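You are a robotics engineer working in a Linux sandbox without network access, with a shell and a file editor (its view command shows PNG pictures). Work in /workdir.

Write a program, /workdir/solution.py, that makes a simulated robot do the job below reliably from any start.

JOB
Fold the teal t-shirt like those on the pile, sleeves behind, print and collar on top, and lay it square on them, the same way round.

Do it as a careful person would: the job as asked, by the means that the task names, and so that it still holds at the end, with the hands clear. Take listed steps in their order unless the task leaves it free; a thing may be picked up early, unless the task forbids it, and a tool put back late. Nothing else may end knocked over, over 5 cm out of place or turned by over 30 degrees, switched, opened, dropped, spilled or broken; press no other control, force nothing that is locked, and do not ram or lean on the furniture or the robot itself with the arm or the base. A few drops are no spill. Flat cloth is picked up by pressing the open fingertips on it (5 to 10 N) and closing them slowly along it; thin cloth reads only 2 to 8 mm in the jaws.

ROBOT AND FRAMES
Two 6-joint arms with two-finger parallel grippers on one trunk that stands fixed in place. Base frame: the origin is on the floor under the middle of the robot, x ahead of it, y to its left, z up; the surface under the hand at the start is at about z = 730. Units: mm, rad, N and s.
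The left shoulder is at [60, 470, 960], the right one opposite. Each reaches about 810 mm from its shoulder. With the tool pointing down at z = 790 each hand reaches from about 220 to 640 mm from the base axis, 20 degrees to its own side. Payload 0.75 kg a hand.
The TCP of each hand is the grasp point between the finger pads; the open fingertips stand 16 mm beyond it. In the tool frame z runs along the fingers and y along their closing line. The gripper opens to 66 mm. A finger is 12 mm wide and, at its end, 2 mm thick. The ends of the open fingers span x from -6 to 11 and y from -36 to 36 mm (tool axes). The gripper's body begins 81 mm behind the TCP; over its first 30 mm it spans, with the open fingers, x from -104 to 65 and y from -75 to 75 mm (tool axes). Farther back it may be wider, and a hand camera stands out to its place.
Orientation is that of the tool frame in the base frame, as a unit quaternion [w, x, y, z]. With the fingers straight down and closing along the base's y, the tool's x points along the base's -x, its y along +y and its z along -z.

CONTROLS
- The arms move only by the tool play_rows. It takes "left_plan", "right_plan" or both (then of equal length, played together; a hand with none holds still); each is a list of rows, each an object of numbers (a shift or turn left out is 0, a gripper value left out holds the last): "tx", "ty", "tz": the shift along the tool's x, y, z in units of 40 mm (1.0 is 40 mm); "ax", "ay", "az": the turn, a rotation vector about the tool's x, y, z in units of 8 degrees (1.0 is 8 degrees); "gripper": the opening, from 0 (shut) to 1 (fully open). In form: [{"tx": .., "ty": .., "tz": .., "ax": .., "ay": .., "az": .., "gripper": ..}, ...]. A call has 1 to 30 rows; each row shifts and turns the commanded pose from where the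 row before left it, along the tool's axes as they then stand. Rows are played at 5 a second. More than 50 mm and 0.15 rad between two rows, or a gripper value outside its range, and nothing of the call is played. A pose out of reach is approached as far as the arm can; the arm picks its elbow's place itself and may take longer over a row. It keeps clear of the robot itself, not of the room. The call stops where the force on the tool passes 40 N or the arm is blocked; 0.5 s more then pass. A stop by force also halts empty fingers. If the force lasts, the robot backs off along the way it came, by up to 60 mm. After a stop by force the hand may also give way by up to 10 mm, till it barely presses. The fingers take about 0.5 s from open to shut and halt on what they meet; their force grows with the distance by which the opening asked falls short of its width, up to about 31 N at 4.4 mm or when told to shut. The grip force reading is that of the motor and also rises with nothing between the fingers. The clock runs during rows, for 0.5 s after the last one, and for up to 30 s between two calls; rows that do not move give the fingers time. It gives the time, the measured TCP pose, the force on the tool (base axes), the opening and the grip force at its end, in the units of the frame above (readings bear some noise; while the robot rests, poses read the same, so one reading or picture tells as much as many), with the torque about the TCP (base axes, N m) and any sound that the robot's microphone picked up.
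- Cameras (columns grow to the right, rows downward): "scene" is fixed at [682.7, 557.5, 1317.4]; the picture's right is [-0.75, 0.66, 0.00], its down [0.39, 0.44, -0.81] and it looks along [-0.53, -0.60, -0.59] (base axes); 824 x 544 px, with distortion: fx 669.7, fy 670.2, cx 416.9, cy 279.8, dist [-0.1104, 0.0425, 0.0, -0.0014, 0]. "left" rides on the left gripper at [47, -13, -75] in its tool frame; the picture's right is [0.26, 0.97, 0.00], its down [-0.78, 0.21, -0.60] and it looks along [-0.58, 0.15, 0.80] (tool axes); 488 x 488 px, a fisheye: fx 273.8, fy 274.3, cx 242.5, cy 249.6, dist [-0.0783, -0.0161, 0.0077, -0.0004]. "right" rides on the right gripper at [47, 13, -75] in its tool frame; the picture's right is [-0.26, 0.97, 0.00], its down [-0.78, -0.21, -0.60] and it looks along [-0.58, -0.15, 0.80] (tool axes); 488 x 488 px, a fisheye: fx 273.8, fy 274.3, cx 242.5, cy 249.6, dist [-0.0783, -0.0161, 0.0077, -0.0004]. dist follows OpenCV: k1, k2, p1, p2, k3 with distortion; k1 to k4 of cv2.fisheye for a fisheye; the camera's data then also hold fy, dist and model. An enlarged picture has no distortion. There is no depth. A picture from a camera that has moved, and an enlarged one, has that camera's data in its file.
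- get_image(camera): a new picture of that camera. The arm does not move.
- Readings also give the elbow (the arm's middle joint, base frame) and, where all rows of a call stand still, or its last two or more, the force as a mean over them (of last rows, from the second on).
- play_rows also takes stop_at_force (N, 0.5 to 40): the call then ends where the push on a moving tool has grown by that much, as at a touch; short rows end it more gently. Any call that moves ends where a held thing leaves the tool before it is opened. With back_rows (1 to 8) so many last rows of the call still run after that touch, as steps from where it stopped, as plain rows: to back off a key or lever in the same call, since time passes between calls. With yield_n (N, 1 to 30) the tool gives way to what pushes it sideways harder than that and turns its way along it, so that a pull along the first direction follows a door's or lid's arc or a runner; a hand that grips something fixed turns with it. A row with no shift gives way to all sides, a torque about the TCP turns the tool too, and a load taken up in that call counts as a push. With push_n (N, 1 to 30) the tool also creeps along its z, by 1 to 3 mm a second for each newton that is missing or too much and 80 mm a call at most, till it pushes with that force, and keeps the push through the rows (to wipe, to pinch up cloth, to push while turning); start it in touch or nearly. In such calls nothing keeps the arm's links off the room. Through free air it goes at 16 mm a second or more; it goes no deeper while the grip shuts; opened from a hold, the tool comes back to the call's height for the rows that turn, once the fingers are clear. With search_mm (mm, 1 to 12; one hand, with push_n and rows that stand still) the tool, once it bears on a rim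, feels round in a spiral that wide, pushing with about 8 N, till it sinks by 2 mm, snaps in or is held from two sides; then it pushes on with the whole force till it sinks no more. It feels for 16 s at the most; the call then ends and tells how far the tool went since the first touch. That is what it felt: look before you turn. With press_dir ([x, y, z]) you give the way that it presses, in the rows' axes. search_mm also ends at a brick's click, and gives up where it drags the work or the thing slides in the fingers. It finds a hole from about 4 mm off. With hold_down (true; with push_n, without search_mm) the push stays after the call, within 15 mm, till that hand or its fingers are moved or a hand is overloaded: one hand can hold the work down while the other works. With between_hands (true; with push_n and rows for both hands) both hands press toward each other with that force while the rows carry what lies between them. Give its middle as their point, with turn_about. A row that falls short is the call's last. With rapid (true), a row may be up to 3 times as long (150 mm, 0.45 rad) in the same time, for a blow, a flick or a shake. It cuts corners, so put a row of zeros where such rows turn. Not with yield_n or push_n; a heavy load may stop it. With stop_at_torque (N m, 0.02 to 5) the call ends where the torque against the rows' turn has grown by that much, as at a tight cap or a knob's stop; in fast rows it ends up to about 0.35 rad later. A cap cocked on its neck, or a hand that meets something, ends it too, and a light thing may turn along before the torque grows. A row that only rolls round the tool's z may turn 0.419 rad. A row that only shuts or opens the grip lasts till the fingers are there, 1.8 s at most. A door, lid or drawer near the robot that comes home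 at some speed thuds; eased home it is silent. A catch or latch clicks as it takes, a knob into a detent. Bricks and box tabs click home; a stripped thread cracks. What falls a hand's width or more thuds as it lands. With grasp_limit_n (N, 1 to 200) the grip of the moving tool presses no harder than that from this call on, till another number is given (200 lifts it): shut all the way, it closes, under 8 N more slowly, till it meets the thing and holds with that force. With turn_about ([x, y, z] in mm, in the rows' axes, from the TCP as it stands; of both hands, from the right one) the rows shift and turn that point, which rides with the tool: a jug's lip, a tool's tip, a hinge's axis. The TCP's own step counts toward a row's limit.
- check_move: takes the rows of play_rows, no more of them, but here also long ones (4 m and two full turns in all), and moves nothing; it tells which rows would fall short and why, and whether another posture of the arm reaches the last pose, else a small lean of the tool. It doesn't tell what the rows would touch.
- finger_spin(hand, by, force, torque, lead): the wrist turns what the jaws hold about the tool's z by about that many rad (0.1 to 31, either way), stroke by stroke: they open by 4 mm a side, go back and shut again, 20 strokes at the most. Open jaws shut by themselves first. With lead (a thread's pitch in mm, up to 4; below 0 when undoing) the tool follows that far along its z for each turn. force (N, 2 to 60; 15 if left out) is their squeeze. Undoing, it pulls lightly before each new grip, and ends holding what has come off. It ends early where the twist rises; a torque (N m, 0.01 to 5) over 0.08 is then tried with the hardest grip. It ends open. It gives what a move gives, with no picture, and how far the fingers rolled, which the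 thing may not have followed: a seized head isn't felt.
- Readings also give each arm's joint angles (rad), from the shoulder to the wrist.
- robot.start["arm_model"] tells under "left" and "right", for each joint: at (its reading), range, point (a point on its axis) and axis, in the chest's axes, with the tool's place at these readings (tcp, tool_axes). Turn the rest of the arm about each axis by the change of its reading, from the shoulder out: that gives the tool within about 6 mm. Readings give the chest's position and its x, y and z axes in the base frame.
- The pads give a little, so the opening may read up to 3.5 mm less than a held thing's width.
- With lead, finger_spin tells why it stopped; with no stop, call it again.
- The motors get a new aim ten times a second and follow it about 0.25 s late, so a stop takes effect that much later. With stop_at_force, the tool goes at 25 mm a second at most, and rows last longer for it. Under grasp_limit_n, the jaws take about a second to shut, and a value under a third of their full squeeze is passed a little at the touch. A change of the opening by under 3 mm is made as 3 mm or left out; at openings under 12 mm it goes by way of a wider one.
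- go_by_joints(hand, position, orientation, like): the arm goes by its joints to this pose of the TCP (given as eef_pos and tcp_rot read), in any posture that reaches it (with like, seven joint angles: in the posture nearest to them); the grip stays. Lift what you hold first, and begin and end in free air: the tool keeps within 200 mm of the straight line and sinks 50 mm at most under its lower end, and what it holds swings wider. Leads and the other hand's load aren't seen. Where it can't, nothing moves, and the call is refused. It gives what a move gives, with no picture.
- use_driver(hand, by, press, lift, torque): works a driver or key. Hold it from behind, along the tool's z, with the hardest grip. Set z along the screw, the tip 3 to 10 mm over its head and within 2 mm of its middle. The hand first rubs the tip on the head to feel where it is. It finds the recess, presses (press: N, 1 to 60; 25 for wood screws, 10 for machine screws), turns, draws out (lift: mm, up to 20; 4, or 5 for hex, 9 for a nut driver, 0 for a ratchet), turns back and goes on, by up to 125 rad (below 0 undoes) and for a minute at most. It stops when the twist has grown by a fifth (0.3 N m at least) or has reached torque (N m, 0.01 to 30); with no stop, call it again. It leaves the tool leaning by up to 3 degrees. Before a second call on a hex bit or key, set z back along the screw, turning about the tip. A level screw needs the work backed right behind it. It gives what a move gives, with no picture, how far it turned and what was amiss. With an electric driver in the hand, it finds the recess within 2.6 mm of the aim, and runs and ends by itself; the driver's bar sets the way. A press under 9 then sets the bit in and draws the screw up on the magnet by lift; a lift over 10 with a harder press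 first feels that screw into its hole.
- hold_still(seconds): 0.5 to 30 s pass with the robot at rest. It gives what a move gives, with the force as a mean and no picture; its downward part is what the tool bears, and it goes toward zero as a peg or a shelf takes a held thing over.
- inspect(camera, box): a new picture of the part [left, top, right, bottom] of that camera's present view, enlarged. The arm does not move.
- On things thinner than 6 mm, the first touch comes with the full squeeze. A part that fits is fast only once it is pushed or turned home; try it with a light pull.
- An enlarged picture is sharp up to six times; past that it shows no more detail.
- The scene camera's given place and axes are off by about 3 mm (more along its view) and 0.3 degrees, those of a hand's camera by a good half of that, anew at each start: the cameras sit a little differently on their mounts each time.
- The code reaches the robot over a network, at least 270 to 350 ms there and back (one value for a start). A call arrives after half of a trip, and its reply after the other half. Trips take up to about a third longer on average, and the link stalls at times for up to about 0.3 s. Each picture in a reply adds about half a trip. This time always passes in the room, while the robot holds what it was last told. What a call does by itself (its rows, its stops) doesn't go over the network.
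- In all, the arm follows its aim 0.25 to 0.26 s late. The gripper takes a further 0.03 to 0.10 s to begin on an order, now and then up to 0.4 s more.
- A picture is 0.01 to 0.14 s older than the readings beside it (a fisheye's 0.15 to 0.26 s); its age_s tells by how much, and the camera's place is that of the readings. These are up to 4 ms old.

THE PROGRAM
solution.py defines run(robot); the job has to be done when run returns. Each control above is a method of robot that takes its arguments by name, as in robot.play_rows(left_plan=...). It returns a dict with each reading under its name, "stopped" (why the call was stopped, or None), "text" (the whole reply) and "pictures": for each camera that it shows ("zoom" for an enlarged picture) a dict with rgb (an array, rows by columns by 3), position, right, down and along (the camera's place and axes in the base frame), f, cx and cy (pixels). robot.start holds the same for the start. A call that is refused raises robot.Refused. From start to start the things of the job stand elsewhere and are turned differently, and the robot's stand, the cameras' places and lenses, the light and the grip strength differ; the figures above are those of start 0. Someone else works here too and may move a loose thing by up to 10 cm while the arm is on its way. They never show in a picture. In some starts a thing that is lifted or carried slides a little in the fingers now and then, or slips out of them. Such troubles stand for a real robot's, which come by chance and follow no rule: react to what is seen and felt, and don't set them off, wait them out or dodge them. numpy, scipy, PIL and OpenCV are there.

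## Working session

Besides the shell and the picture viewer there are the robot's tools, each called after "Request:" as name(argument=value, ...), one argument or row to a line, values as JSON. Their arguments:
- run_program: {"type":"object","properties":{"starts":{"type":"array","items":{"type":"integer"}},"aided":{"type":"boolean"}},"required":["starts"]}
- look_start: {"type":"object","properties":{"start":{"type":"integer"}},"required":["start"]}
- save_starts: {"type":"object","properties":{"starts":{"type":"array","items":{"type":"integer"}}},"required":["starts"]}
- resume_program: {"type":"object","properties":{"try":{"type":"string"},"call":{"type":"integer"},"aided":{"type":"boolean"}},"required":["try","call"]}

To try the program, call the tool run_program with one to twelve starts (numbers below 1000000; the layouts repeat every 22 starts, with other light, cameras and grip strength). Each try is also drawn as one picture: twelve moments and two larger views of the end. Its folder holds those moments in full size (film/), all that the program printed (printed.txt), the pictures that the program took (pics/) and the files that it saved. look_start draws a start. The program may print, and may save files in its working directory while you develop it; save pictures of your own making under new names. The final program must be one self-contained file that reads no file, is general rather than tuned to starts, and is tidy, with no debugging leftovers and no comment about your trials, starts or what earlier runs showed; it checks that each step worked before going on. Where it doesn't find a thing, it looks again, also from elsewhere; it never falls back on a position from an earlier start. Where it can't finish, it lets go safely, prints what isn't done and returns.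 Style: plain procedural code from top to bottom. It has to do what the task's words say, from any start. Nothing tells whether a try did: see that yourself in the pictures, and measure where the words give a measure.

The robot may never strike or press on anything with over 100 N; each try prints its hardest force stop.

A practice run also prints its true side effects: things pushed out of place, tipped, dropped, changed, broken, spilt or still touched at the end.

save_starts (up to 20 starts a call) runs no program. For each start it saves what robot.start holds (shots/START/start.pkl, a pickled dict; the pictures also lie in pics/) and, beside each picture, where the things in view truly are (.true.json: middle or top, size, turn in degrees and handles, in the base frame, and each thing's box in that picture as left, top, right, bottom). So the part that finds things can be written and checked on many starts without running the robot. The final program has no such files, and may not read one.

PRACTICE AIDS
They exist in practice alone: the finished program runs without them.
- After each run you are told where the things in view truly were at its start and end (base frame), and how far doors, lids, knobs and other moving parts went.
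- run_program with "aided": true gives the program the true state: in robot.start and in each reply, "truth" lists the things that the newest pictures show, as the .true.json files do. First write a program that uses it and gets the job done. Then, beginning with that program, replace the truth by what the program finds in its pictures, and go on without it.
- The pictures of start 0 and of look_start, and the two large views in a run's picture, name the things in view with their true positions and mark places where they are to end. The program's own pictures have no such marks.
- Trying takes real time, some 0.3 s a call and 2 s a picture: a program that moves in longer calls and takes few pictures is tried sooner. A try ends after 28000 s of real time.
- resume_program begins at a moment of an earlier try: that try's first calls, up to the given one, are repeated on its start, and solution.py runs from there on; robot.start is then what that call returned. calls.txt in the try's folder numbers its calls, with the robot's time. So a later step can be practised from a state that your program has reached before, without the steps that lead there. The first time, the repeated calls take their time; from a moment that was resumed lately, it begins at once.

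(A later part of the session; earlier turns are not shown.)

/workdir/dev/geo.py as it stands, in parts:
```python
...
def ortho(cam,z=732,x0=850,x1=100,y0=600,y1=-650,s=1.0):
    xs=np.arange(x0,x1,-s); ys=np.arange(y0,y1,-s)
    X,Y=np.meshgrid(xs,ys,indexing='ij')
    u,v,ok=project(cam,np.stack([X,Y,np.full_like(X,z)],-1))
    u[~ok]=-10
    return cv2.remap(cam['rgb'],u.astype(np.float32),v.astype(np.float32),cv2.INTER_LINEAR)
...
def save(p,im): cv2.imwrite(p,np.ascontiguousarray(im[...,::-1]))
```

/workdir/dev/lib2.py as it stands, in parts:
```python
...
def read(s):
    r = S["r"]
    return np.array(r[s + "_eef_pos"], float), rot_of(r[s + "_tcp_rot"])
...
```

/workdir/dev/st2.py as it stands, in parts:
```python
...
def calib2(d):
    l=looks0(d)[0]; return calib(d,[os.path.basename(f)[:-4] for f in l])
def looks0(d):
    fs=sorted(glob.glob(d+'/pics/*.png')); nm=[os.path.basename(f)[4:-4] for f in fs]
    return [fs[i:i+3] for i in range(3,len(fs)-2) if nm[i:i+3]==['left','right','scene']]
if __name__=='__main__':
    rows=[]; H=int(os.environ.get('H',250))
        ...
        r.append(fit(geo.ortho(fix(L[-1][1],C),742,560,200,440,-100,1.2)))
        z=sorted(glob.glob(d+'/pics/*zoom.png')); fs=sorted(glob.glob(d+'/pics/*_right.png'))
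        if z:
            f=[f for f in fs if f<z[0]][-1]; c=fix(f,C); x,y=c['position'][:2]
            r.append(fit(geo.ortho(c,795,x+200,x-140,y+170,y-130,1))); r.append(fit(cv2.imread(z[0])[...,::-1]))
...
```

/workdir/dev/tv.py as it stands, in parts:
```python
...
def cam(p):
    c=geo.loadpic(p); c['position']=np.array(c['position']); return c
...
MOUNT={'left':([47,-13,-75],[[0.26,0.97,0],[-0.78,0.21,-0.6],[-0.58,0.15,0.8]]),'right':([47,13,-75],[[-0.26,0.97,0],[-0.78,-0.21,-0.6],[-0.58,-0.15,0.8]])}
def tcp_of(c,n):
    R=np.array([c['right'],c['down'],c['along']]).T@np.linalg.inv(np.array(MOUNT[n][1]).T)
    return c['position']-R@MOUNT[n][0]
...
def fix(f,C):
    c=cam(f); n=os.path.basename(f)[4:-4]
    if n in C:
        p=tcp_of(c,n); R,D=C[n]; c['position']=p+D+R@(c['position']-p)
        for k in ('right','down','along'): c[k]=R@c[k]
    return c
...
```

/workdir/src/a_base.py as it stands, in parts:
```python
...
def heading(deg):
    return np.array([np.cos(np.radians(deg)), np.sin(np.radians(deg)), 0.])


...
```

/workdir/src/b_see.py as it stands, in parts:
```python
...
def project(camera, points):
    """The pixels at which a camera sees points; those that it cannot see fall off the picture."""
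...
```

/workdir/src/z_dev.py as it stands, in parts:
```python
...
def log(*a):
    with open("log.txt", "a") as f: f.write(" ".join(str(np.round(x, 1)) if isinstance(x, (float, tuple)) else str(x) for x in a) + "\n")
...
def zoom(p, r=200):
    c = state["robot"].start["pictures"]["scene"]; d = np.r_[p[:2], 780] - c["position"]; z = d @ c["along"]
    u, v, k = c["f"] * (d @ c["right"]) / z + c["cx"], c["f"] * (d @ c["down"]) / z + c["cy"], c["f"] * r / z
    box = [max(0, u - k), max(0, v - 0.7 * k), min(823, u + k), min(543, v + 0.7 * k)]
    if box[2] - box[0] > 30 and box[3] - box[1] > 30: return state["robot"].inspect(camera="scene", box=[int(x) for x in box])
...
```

```bash
cd /workdir/runs; sed -n '/^push/,$p' 017_start55/log.txt | grep -v '  print' | cut -c1-260; for s in 44 46 47 52 54 60 65; do echo "== $s"; sed -n '/^push/,$p' 017_start$s/log.txt | grep -E '^(push |pile|shut|hung|turned|laid|packet|SHORT|STOP|UNR)' | sed 's/array//g; s/  */ /g; s/t=[0-9/]* //' | cut -c1-170; done; grep -h changed 017_*/log.txt | sort | uniq -c | sort -rn | head -12
```

```text
push [ 90.  190.   36.  -15.2] [ 407.2 -182.3  -13.7] -5
changed [0, 0]
pushed t=107/446  | l [329 332 997] e[-1  2 -3] F[ 6 -2  1] w65.9 g0 | r [ 430 -305  733] e[ 2 -1 -5] F[14  6 -5] w65.9 g0
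pile [ 433.3 -174.8  -13.7] [array([ 433., -174.,  -14.]), array([ 444., -201.,  -14.])]
pile [ 433.3 -175.   -13.7] [array([ 433., -174.,  -14.]), array([ 444., -201.,  -14.])]
front [373.6 173.5 179. ]
T half top 756.0 corners [[479, 334], [331, 366], [347, -37], [486, 17]] own [[320, 11, 731], [326, 312, 731], [372, 343, 731], [337, -8, 751]] neck [273.0, 172.0, 732.0] open 0.5
fold 47.0 cloth to y -102.0
changed [0, 497]
SHORT out of reach, approached as far as the arm can: row 4 (row 4: the arm would meet the other arm; short by 15.0 mm and 0.07 rad)
right joints all t=132/471  | l [472  70 829] e[-1  2  2] F[-14  15   1] w48.0 g0 | r [329  29 860] e[ -6  12 -27] F[ 9 24 -3] w65.9 g0
SHORT out of reach, approached as far as the arm can: row 1 (row 1: the arm would meet the other arm; short by 21.0 mm and 0.105 rad)
right joints al t=133/471  | l [472  70 829] e[-1  2  2] F[-13  13   1] w48.0 g0 | r [328  29 860] e[-12  24 -42] F[ 7 17 -3] w65.9 g0
SHORT out of reach, approached as far as the arm can: row 1 (row 1: the arm would meet the other arm; short by 21.0 mm and 0.105 rad)
right joints al t=134/472  | l [472  69 829] e[-1  2  2] F[-11  12   1] w48.0 g0 | r [328  29 861] e[-19  37 -57] F[ 7 17 -3] w65.9 g0
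pile [ 432.5 -174.4  -14. ] [array([ 433., -174.,  -14.]), array([ 444., -201.,  -14.])]
front [372.9 175.4 179.7]
T half top 756.0 corners [[479, 334], [331, 366], [347, -37], [486, 17]] own [[320, 11, 731], [326, 312, 731], [372, 343, 731], [337, -8, 751]] neck [273.0, 172.0, 732.0] open 0.5
fold 48.0 cloth to y -100.0
SHORT out of reach, approached as far as the arm can: row 7 (row 7: joint 2 at its end (1 is at the shoulder); short by 11.0 mm and 0.035 rad)
left j t=153/489  | l [473  87 839] e[-1  1  2] F[-16  16  -1] w48.0 g0 | r [321  93 807] e[  8  37 -31] F[ -5 -27   2] w48.0 g0
SHORT out of reach, approached as far as the arm can: row 1 (row 1: joint 2 at its end (1 is at the shoulder); short by 18.0 mm and 0.07 rad)
left jo t=154/490  | l [475  73 828] e[0 2 1] F[-16  17  -1] w48.0 g0 | r [322  94 807] e[ 10  23 -21] F[ -4 -20   2] w48.0 g0
changed [0, 2745]
pile [ 432.8 -175.1  -13.9] [array([ 433., -174.,  -14.]), array([ 444., -201.,  -14.])]
front [373.1 175.6 179.6]
T half top 756.0 corners [[479, 334], [331, 366], [347, -37], [486, 17]] own [[320, 11, 731], [326, 312, 731], [372, 343, 731], [337, -8, 751]] neck [273.0, 172.0, 732.0] open 0.5
fold 48.0 cloth to y -100.0
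changed [0, 2769]
SHORT out of reach, approached as far as the arm can: row 1 (row 1: joint 2 at its end (1 is at the shoulder); short by 12.0 mm and 0.0 rad)
left joi t=177/513  | l [475  71 809] e[1 0 5] F[ 4 -3  4] w48.0 g0 | r [322  95 800] e[10 24 -5] F[1 6 5] w48.0 g0
SHORT out of reach, approached as far as the arm can: row 1 (row 1: joint 2 at its end (1 is at the shoulder); short by 12.0 mm and 0.0 rad)
left joi t=178/515  | l [475  71 787] e[1 0 5] F[ 3 -4  5] w48.0 g0 | r [321  93 782] e[ 9 22  0] F[ 3 14  2] w48.0 g0
SHORT out of reach, approached as far as the arm can: row 1 (row 1: joint 2 at its end (1 is at the shoulder); short by 12.0 mm and 0.0 rad)
left joi t=179/516  | l [474  71 765] e[-1  1  6] F[ 4 -2  4] w48.0 g0 | r [322  94 778] e[10 23 18] F[1 6 4] w48.0 g0
   press {'r': (array([0., 1., 2.]), -2.1), 'l': (array([-2.,  1.,  1.]), 4.8)}
   press {'r': (array([0., 1., 2.]), 0.5), 'l': (array([ 0., -0., -1.]), 8.0)}
   press {'r': (array([0., 1., 2.]), 6.6), 'l': (array([ 1., -1., -1.]), 10.7)}
   press {'r': (array([1., 2., 2.]), 7.9)}
   press {'r': (array([1., 4., 2.]), 8.0)}
   press {'r': (array([1., 4., 2.]), 9.3)}
shut t=194/647  | l [476  67 735] e[ 1 -2  8] F[ 2 -2  8] w5.1 g3 | r [311  76 738] e[11 32 21] F[ -1 -10   8] w7.8 g10
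SHORT out of reach, approached as far as the arm can: row 4 (row 4: joint 2 at its end (1 is at the shoulder); short by 16.0 mm and 0.0 rad)
left joi t=196/662  | l [469  93 751] e[ -7   2 -18] F[ 15 -16  -6] w3.0 g28 | r [316  94 767] e[10 11  1] F[ -8 -32   4] w7.7 g10
SHORT out of reach, approached as far as the arm can: row 1 (row 1: joint 2 at its end (1 is at the shoulder); short by 9.0 mm and 0.0 rad)
left join t=197/670  | l [470  98 762] e[ -6   2 -18] F[ 13 -14  -6] w3.0 g28 | r [316  95 770] e[ 8  3 -8] F[ -6 -27   3] w7.7 g9
hung t=202/705  | l [ 473   87 1094] e[ -3  -4 -16] F[ 13 -16  10] w3.0 g28 | r [ 301   64 1086] e[-10 -26 -25] F[ 6 28  7] w7.4 g8
STOP t=206/731 stopped in row 13 (right hand): the held thin | l [ 468   42 1145] e[0 0 0] F[ 4 -5  5] w2.6 g29 | r [ 323 -137 1117] e[0 0 0] F[-2 -3 -4] w0.0 g22
turned t=213/762  | l [ 356  -69 1143] e[ 2  0 -3] F[  9 -14  10] w2.2 g29 | r [ 517 -108 1146] e[ 1 -1  2] F[ 9  7 11] w0.0 g22
T turned top 1146.0 corners [[400, -14], [283, -61], [346, -153], [417, -130]] own [[379, -26, 929], [291, -69, 821], [340, -83, 791], [407, -24, 989]] neck [405.0, -132.0, 943.0] open 0.1
TROUBLE the shirt slipped out of the right hand
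T end top 813.0 corners [[438, 50], [263, -77], [322, -133], [498, -114]] own [[390, -17, 731], [281, -70, 732], [341, -90, 766], [427, -32, 731]] neck [405.0, -112.0, 778.0] open 0.2
endpile [array([ 433., -174.,  -14.]), array([ 444., -201.,  -14.])]
end t=215/782  | l [ 356  -69 1143] e[ 1 -1 -3] F[ 1  0 -1] w40.3 g0 | r [ 517 -108 1146] e[ 1 -1  2] F[0 0 0] w40.0 g0
== 44
push [ 90. 160. 24. -6.4] [ 391.5 -161.7 -5.8] -10
pile [ 380.7 -160.8 2.3] [([ 381., -165., 3.]), ([ 399., -183., 0.])]
pile [ 380. -161. 2.3] [([ 381., -165., 3.]), ([ 399., -183., 0.])]
shut | l [477 65 736] e[8 1 9] F[-3 3 8] w5.1 g7 | r [317 65 737] e[ 5 1 13] F[-1 0 6] w7.8 g8
hung | l [ 483 87 1091] e[ 6 1 -18] F[ 14 -13 5] w4.4 g5 | r [ 319 85 1097] e[ 3 1 -13] F[ 8 31 12] w7.2 g6
turned | l [ 275 -76 1161] e[ 5 6 -3] F[ -7 25 -17] w4.0 g3 | r [ 433 -75 1154] e[ 1 -2 6] F[-18 -18 -19] w6.5 g4
laid | l [282 -79 782] e[ 8 10 -21] F[ 5 -11 -9] w3.6 g4 | r [438 -75 794] e[ 2 1 12] F[4 3 6] w6.5 g4
pile [ 381.4 -162.5 4.6] [([ 381., -164., 2.]), ([ 399., -183., 0.])]
packet [ 1.4 -1.6] 2.3
== 46
push [ 90. 150. -18. -12.] [ 357.6 -164.3 -6.9] -8
pile [ 352.2 -165.2 -5.8] [([ 353., -164., -6.]), ([ 358., -189., -7.])]
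pile [ 352.2 -164.9 -5.7] [([ 353., -164., -6.]), ([ 358., -189., -7.])]
pile [ 352.2 -163.9 -5.7] [([ 353., -164., -6.]), ([ 358., -189., -7.])]
shut | l [481 67 733] e[10 -4 13] F[10 -9 12] w8.1 g9 | r [321 69 741] e[ 2 2 10] F[ -4 -15 8] w6.7 g8
hung | l [ 484 84 1088] e[ 5 -5 -21] F[ 1 0 -7] w7.5 g7 | r [ 319 88 1088] e[ 0 2 -22] F[ 4 11 -1] w6.4 g8
turned | l [ 267 -68 1153] e[ 7 -4 -15] F[ -1 8 -12] w6.7 g4 | r [ 418 -84 1141] e[ -3 2 -11] F[-1 -1 -5] w6.1 g6
laid | l [268 -69 781] e[ 7 2 -15] F[ 8 -15 -5] w7.2 g6 | r [421 -88 789] e[-1 -2 4] F[-15 -16 4] w4.9 g28
pile [ 357.6 -169.3 -4. ] [([ 352., -163., -6.]), ([ 358., -189., -7.])]
packet [ 5.9 -4.9] 1.7
== 47
push [ 90. 200. 36. -8.] [ 397.4 -183.8 -14.7] -9
pile [ 404.7 -161.6 -22.9] [([ 403., -163., -24.]), ([ 409., -192., -23.])]
pile [ 405. -161.6 -23. ] [([ 403., -163., -24.]), ([ 409., -192., -23.])]
shut | l [486 65 736] e[ 6 -2 12] F[-3 4 9] w6.6 g13 | r [322 73 741] e[ 8 5 17] F[ 0 4 10] w5.9 g22
hung | l [ 489 84 1091] e[ 4 -5 -19] F[ 14 -12 5] w6.6 g12 | r [ 323 92 1091] e[ 4 2 -19] F[ 9 31 9] w5.5 g21
turned | l [ 347 -41 1161] e[ 4 -1 -6] F[ -8 13 -13] w6.2 g12 | r [ 495 -108 1148] e[-1 -4 7] F[-19 -16 -15] w4.7 g20
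laid | l [349 -45 784] e[ 5 4 -8] F[ 2 -3 -4] w6.6 g13 | r [ 494 -109 790] e[-4 4 8] F[-14 -9 5] w4.3 g32
pile [ 413.4 -165. -17.5] [([ 404., -159., -27.]), ([ 409., -192., -23.])]
packet [9.1 0.2] 5.5
== 52
push [180. 150. -18. -6.] [ 402.8 -234.4 -34.2] -6
pile [ 381. -248.3 -24.8] [([ 385., -246., -25.]), ([ 400., -257., -28.])]
push [90. 40. 0. 0.] [ 397.8 -212. -24.8] -6
pile [ 401.5 -213.3 -26.9] [([ 405., -211., -27.]), ([ 414., -233., -30.])]
pile [ 401.4 -213.2 -27. ] [([ 405., -211., -27.]), ([ 414., -233., -30.])]
shut | l [482 65 734] e[ 6 -4 10] F[-1 2 9] w7.0 g15 | r [323 76 739] e[ 4 8 19] F[-1 -1 9] w6.3 g8
hung | l [ 486 82 1089] e[ 4 -4 -21] F[ 21 -19 13] w6.7 g14 | r [ 320 97 1093] e[ 0 6 -16] F[ 8 28 8] w5.6 g4
turned | l [ 355 -96 1139] e[ 4 -4 -18] F[ 7 -9 3] w6.1 g12 | r [ 495 -163 1139] e[ 1 3 -6] F[18 13 14] w5.4 g3
laid | l [351 -94 781] e[ -6 -2 -15] F[-1 -3 -3] w6.7 g14 | r [ 491 -166 790] e[-7 7 7] F[-17 -10 2] w5.4 g4
pile [ 403.1 -223.6 -23. ] [([ 407., -210., -30.]), ([ 415., -233., -31.])]
packet [ 6.2 -8.5] 4.0
SHORT out of reach, approached as far as the arm can: row 8 (row 8: joint 5 at its end (1 is at the shoulder); short by 1.0 mm and 0.052 rad)
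== 54
push [ 90. 170. 18. -27.2] [ 399.6 -163.6 -8.6] -13
pile [ 397. -158.4 -7.9] [([ 399., -160., -8.]), ([ 409., -184., -10.])]
pile [ 396.9 -158.4 -7.9] [([ 399., -160., -8.]), ([ 409., -184., -10.])]
pile [ 397. -158.5 -7.9] [([ 399., -160., -8.]), ([ 409., -184., -10.])]
pile [ 396.8 -158.6 -7.9] [([ 399., -160., -8.]), ([ 409., -184., -10.])]
shut | l [480 65 737] e[ 9 -3 13] F[ 5 -4 12] w6.9 g8 | r [321 77 739] e[ 4 1 12] F[1 5 6] w6.9 g9
hung | l [ 484 86 1090] e[ 4 -2 -20] F[ 16 -14 8] w5.7 g5 | r [ 322 95 1088] e[ 2 1 -22] F[ 2 6 -3] w6.6 g7
turned | l [ 311 -59 1149] e[ 3 -3 -18] F[ -4 8 -11] w3.0 g33 | r [ 468 -82 1146] e[ 0 -1 3] F[ 7 7 10] w6.3 g6
laid | l [313 -61 784] e[ 2 -1 -7] F[ 7 -10 -5] w3.0 g33 | r [467 -85 790] e[-3 1 6] F[-18 -16 4] w6.3 g6
pile [ 394.8 -151.8 -5.3] [([ 398., -157., -11.]), ([ 409., -183., -11.])]
packet [-2.8 6.4] 2.6
== 60
push [ 90. 190. -12. -38.] [ 351.2 -145.4 -5.2] 1
pile [ 346.2 -138.5 -5.3] [([ 347., -141., -6.]), ([ 354., -166., -7.])]
pile [ 346.1 -138.5 -5.3] [([ 347., -141., -6.]), ([ 354., -166., -7.])]
shut | l [477 65 734] e[1 2 7] F[0 0 8] w7.9 g8 | r [318 73 737] e[ 8 5 14] F[ 3 14 8] w4.3 g33
hung | l [ 480 85 1089] e[ 2 -2 -20] F[-1 0 -8] w7.6 g7 | r [ 320 91 1092] e[ 3 1 -18] F[ 5 17 2] w4.1 g33
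turned | l [ 259 -42 1149] e[ 6 0 -15] F[ 2 10 -12] w6.7 g4 | r [ 414 -58 1141] e[ 1 5 -9] F[5 9 3] w3.9 g33
laid | l [259 -44 781] e[ 5 5 -15] F[ 10 -14 -6] w6.6 g3 | r [414 -61 785] e[-1 6 0] F[ 7 10 3] w3.9 g33
pile [ 358.2 -138.8 2.1] [([ 347., -141., -6.]), ([ 354., -166., -7.])]
packet [12. 0.8] 7.4
SHORT out of reach, approached as far as the arm can: row 8 (row 8: joint 5 at its end (1 is at the shoulder); short by 2.0 mm and 0.07 rad)
== 65
push [180. 200. -6. -32.] [ 355.2 -252.9 -39.2] -12
pile [ 329.4 -267.5 -25.2] [([ 330., -269., -26.]), ([ 346., -278., -30.])]
push [90. 60. 0. 4.8] [ 352.7 -212.2 -20.4] -6
pile [ 351.6 -207.2 -18.2] [([ 352., -208., -19.]), ([ 365., -231., -23.])]
pile [ 351.7 -207.1 -18.3] [([ 352., -208., -19.]), ([ 365., -231., -23.])]
pile [ 351.7 -207.4 -18.2] [([ 352., -208., -19.]), ([ 365., -231., -23.])]
pile [ 351.8 -207.2 -18.2] [([ 352., -208., -19.]), ([ 365., -231., -23.])]
shut | l [481 63 734] e[ 7 -4 14] F[-3 3 11] w7.6 g12 | r [318 72 740] e[ 7 8 17] F[2 0 9] w4.8 g33
hung | l [ 484 84 1090] e[ 4 -3 -19] F[ 16 -15 8] w7.3 g10 | r [ 317 90 1088] e[ 1 3 -22] F[ 4 11 -2] w4.7 g33
turned | l [ 286 -96 1144] e[ 3 1 -2] F[ -8 23 -14] w6.3 g7 | r [ 438 -146 1150] e[-2 -1 5] F[ 6 6 11] w4.2 g33
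laid | l [284 -96 781] e[ 0 0 -17] F[ 5 -15 -6] w6.4 g8 | r [ 440 -149 789] e[-2 -1 6] F[-15 -13 3] w4.3 g33
pile [ 365.3 -210.2 -16.4] [([ 352., -208., -19.]), ([ 365., -231., -23.])]
packet [13.8 1.4] 1.8
     30 changed [0, 0]
      1 changed [210, 0]
      1 changed [15, 0]
      1 changed [135, 15]
      1 changed [112, 0]
      1 changed [0, 807]
      1 changed [0, 781]
      1 changed [0, 721]
      1 changed [0, 5]
      1 changed [0, 497]
      1 changed [0, 4740]
      1 changed [0, 2989]
```

View /workdir/runs/017_start55/film.png

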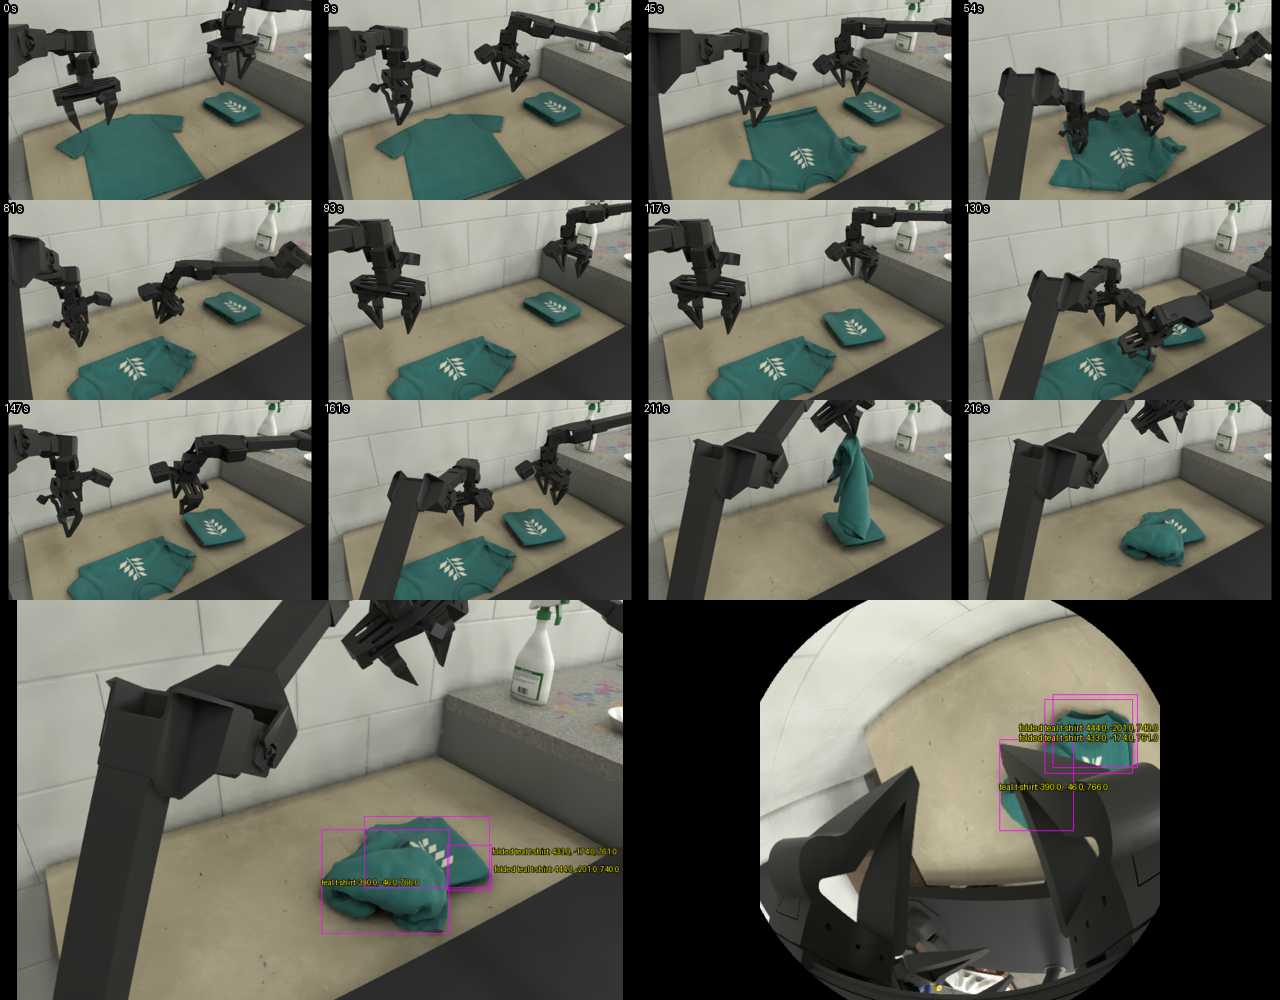

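View /workdir/pics/m.png

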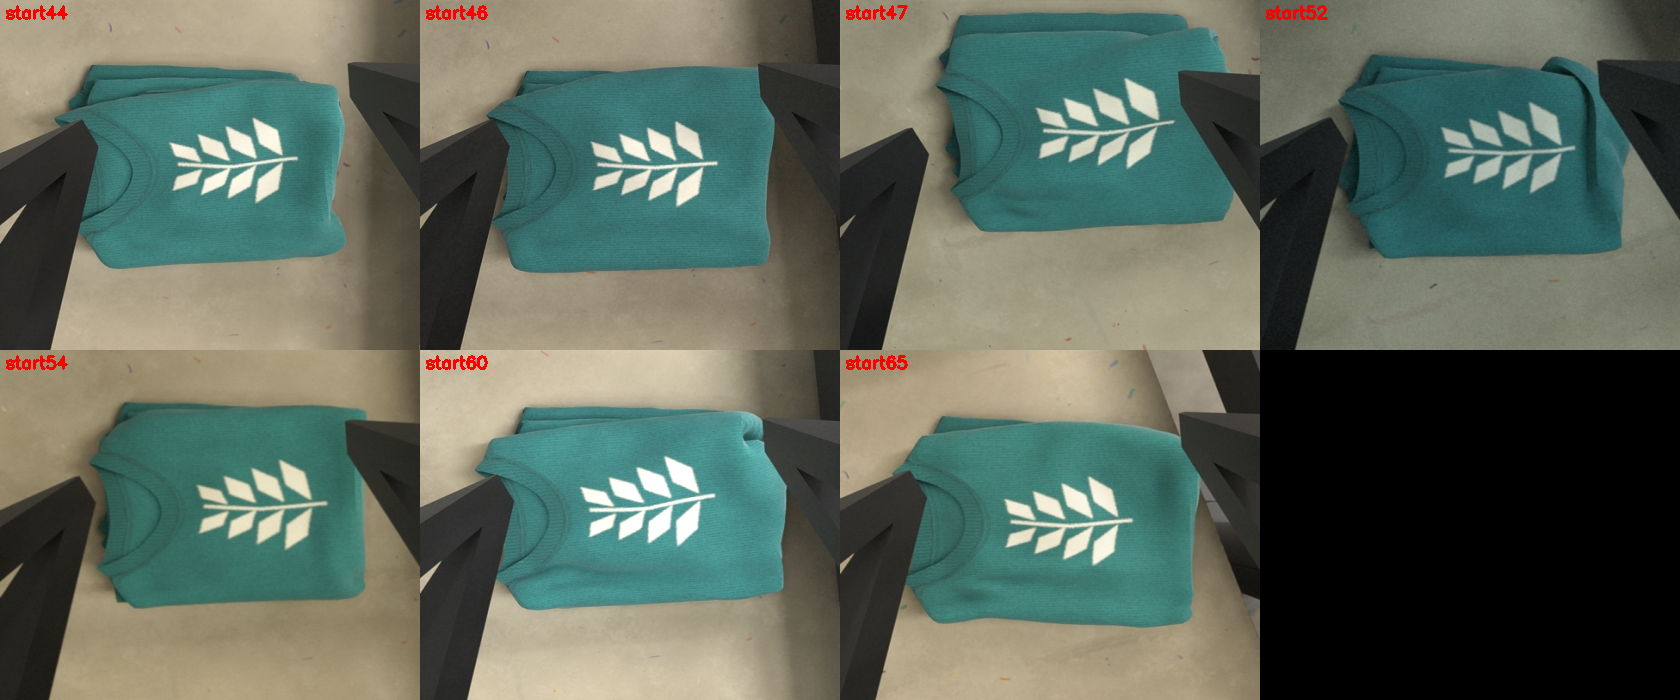

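```bash
cd /workdir/dev; cat > t7.py <<'E'
from st2 import *
rows=[]
for d in sys.argv[1:]:
    C=calib2(d); L=looks0(d); r=[cv2.resize(geo.ortho(fix(L[-1][1],C),742,540,200,440,-100,1.2),(450,283))]
    fs=[f for f in sorted(glob.glob(d+'/pics/*_scene.png')) if f>L[-1][2]][1:4]
    for f in fs: r.append(cv2.resize(cv2.imread(f)[:400,40:440,::-1],(283,283),interpolation=cv2.INTER_AREA))
    rows.append(np.hstack(r))
geo.save('/workdir/pics/m.png',np.vstack(rows))
E
python3 t7.py ../runs/017_start{52,60,44,54}; for s in 52 60 44 54; do grep -E '^(back|T back|T laid)' ../runs/017_start$s/log.txt | cut -c1-230; done
```

```text
back t=234/814  | l [ 274 -258  960] e[ 6 -1  0] F[0 3 4] w6.1 g13 | r [ 412 -327  956] e[ 1  3 -4] F[14  7  1] w5.2 g3
T back top 974.0 corners [[328, -180], [248, -276], [461, -350], [457, -252]] own [[427, -328, 895], [428, -240, 805], [431, -196, 778], [377, -275, 840]] neck [449.0, -343.0, 870.0] open 0.2
T laid top 824.0 corners [[328, -85], [279, -227], [485, -313], [523, -174]] own [[487, -215, 773], [433, -210, 787], [431, -194, 777], [407, -238, 795]] neck [493.0, -257.0, 776.0] open 0.3
back t=202/726  | l [ 247 -222  955] e[ 8  6 -5] F[-2 26 -4] w6.6 g4 | r [ 398 -239  953] e[ 0  5 -7] F[11 10  3] w3.9 g33
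T back top 973.0 corners [[381, -117], [249, -156], [212, -246], [454, -244]] own [[397, -234, 878], [387, -140, 813], [381, -117, 777], [331, -217, 833]] neck [442.0, -238.0, 885.0] open 0.2
T laid top 826.0 corners [[229, -47], [233, -206], [451, -215], [469, -81]] own [[418, -115, 773], [389, -114, 773], [381, -116, 777], [355, -160, 799]] neck [453.0, -134.0, 773.0] open 0.3
back t=181/608  | l [ 292 -259  954] e[ 9  6 -6] F[-4 30  0] w3.8 g3 | r [ 446 -258  954] e[ 1  1 -6] F[16  9  2] w6.3 g3
T back top 968.0 corners [[431, -131], [268, -196], [270, -288], [491, -259]] own [[462, -249, 899], [434, -139, 773], [393, -138, 773], [363, -240, 830]] neck [478.0, -257.0, 869.0] open 0.2
T laid top 823.0 corners [[458, -67], [252, -85], [275, -236], [499, -202]] own [[462, -109, 775], [437, -135, 773], [393, -137, 772], [378, -186, 795]] neck [477.0, -150.0, 782.0] open 0.2
back t=242/770  | l [ 288 -241  958] e[ 3  2 -2] F[ 2 -1  4] w3.0 g33 | r [ 444 -265  951] e[ 0  2 -9] F[15 10  1] w6.3 g6
T back top 970.0 corners [[285, -183], [273, -262], [497, -279], [476, -171]] own [[481, -252, 898], [476, -171, 782], [428, -137, 773], [395, -240, 820]] neck [481.0, -273.0, 878.0] open 0.2
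T laid top 808.0 corners [[294, -55], [282, -225], [492, -236], [504, -79]] own [[497, -129, 773], [477, -158, 773], [424, -131, 772], [410, -189, 782]] neck [497.0, -157.0, 779.0] open 0.3
```

View /workdir/pics/m.png

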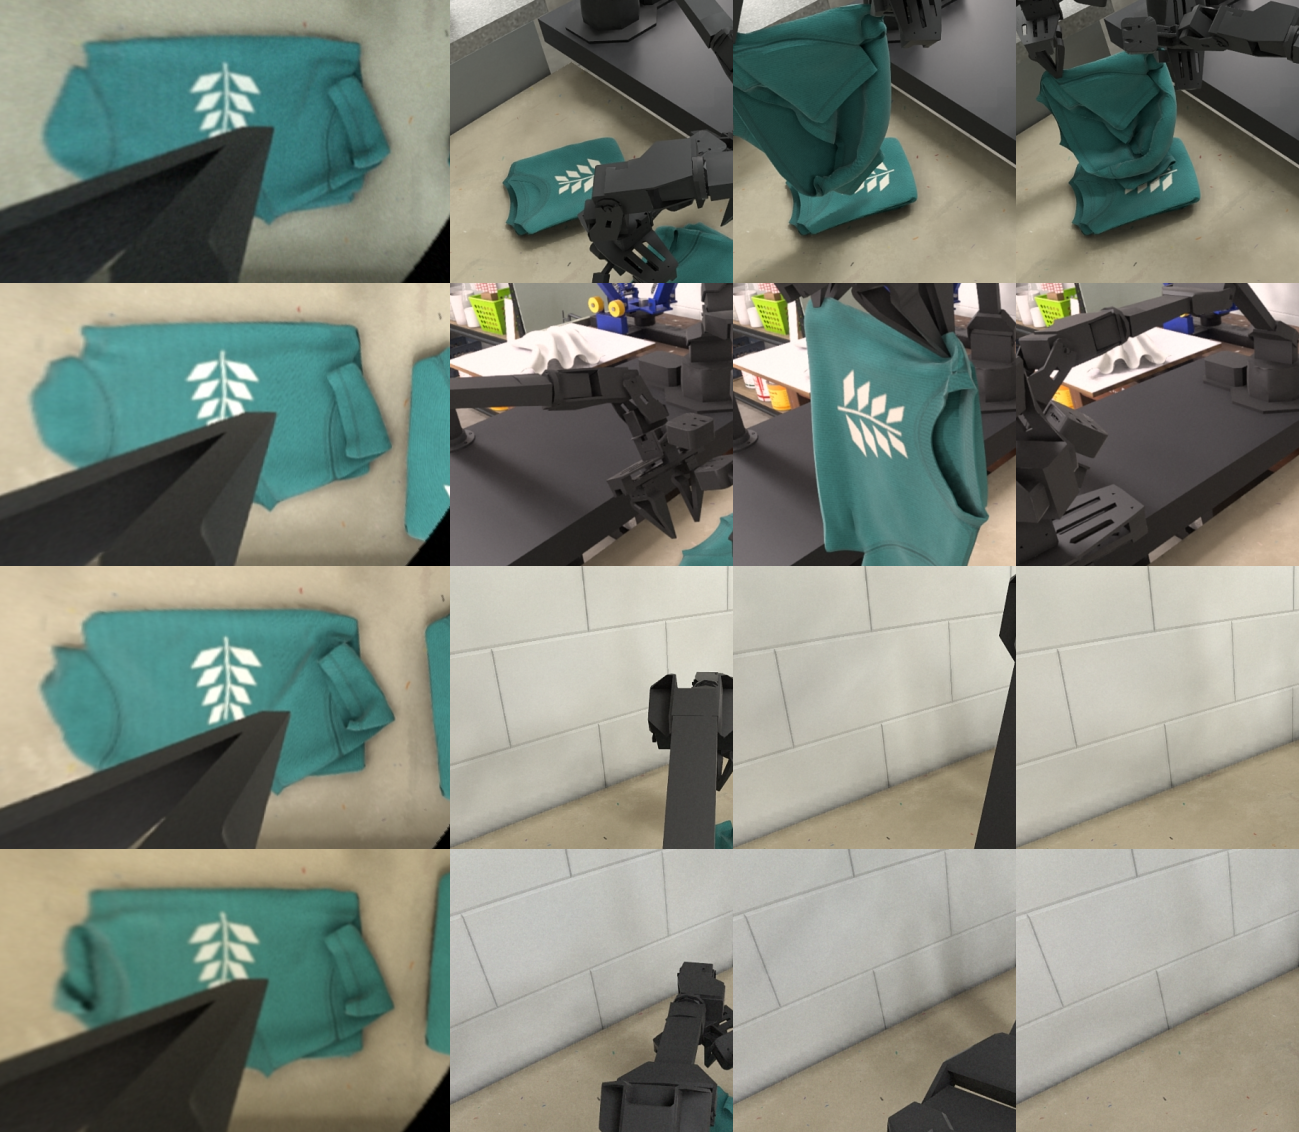

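```bash
cd /workdir/dev; cat > top.py <<'E'
# to-scale top views of the packet in the top slab's frame (1 px = 1 mm), slab outline overlaid
from st2 import *
import re
def render(d,f,P,C,z=795):
    c=cam(f); R,D=C['right']; p=tcp_of(c,'right') if False else None
    full=sorted(g for g in glob.glob(d+'/pics/*_right.png') if g<f)
    c0=dict(c); M=np.array(MOUNT['right'][1]); A=np.array([c['right'],c['down'],c['along']])
    p=c['position']-(A.T@np.linalg.inv(M.T))@MOUNT['right'][0]
    c['position']=p+D+R@(c['position']-p)
    for k in ('right','down','along'): c[k]=R@c[k]
    a,b=np.meshgrid(np.arange(150,-150,-1.),np.arange(125,-125,-1.),indexing='ij')
    X=np.r_[P[:2],z]+a[...,None]*heading(P[2])+b[...,None]*heading(P[2]+90)
    u,v,ok=geo.project(c,X); im=cv2.remap(c['rgb'],np.float32(u),np.float32(v),cv2.INTER_LINEAR).copy()
    cv2.rectangle(im,(125-94,150-114),(125+94,150+114),(255,0,0),1)
    return im
if __name__=='__main__':
    ims=[]; k=int(os.environ.get('K',-1))
    for d in sys.argv[1:]:
        z=sorted(glob.glob(d+'/pics/*zoom.png'))
        if not z: continue
        t=open(d+'/log.txt').read(); S=re.findall(r'^S .*pile \[array\(\[(.*?)\]',t,re.M) or re.findall(r'^pile .*?array\(\[(.*?)\]',t,re.M)[-1:]
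        for i in ([k] if k!=99 else range(len(z))):
            im=render(d,z[i],np.array(eval(S[i])),calib2(d)); cv2.putText(im,d.split('start')[1],(3,14),0,0.5,(0,0,255),2); ims.append(im)
    n=int(os.environ.get('N',4))
    while len(ims)%n: ims.append(ims[0]*0)
    geo.save('/workdir/pics/m.png',np.vstack([np.hstack(ims[i:i+n]) for i in range(0,len(ims),n)]))
E
python3 top.py ../runs/017_*; cat ../runs/017_start44/pics/*zoom.json
```

```text
{"position": [376.5, -163.9, 1122.6], "right": [-0.9992, 0.0365, 0.0128], "down": [0.0375, 0.9961, 0.08], "along": [-0.0098, 0.0804, -0.9967], "f": 477.1, "cx": 245.0, "cy": 242.8, "age_s": 0.183}
```

View /workdir/pics/m.png

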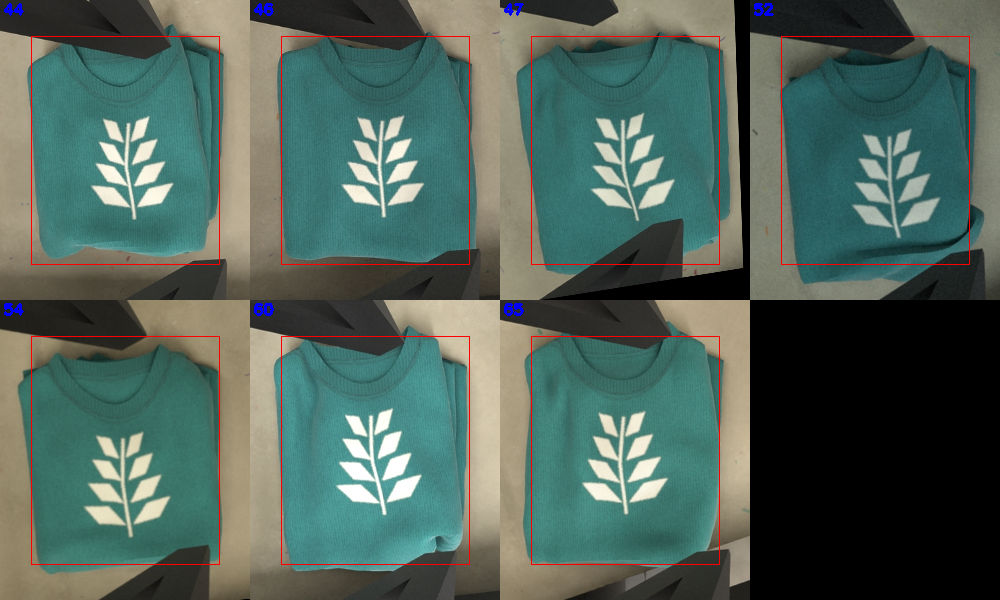

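```bash
cd /workdir/runs; grep -rh -B1 -A1 "out of reach" --include=*.txt . | grep -v "^SHORT" | grep "out of reach" | cut -c1-330 | sed 's/[0-9.]\+/N/g' | sort | uniq -c | sort -rn | head -8; grep -h "^STOP" 017_start55/log.txt | cut -c1-100; grep -n "short" ../dev/lib*.py | head
```

```text
     27 right hand out of reach, approached as far as the arm can: row N (row N: joint N at its end (N is at the shoulder); short by N mm and N rad)
      6 ['right hand out of reach, approached as far as the arm can: row N (row N: joint N at its end (N is at the shoulder); short by N mm and N rad)']
      3 left hand out of reach, approached as far as the arm can: row N (row N: the arm would meet the robot's body; short by N mm and N rad)
      2 right hand out of reach, approached as far as the arm can: row N (row N: the arm is stretched; short by N mm and N rad)
      1 right hand out of reach, approached as far as the arm can: row N (row N: the arm would meet the robot's body; short by N mm and N rad)
      1 ["right hand out of reach, approached as far as the arm can: row N (row N: the arm would meet the robot's body; short by N mm and N rad)"]
      1 ["left hand out of reach, approached as far as the arm can: row N (row N: the arm would meet the robot's body; short by N mm and N rad)"]
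STOP t=206/731 stopped in row 13 (right hand): the held thin | l [ 468   42 1145] e[0 0 0] F[ 4 -5  
../dev/lib2.py:139:    n = max(len(p) for p in paths.values()); k = 0; shorts = 0
../dev/lib2.py:144:            k += int(re.search(r"row (\d+)", l[0]).group(1)); shorts += 1
../dev/lib2.py:147:            if shorts > 4: raise Miss()
```

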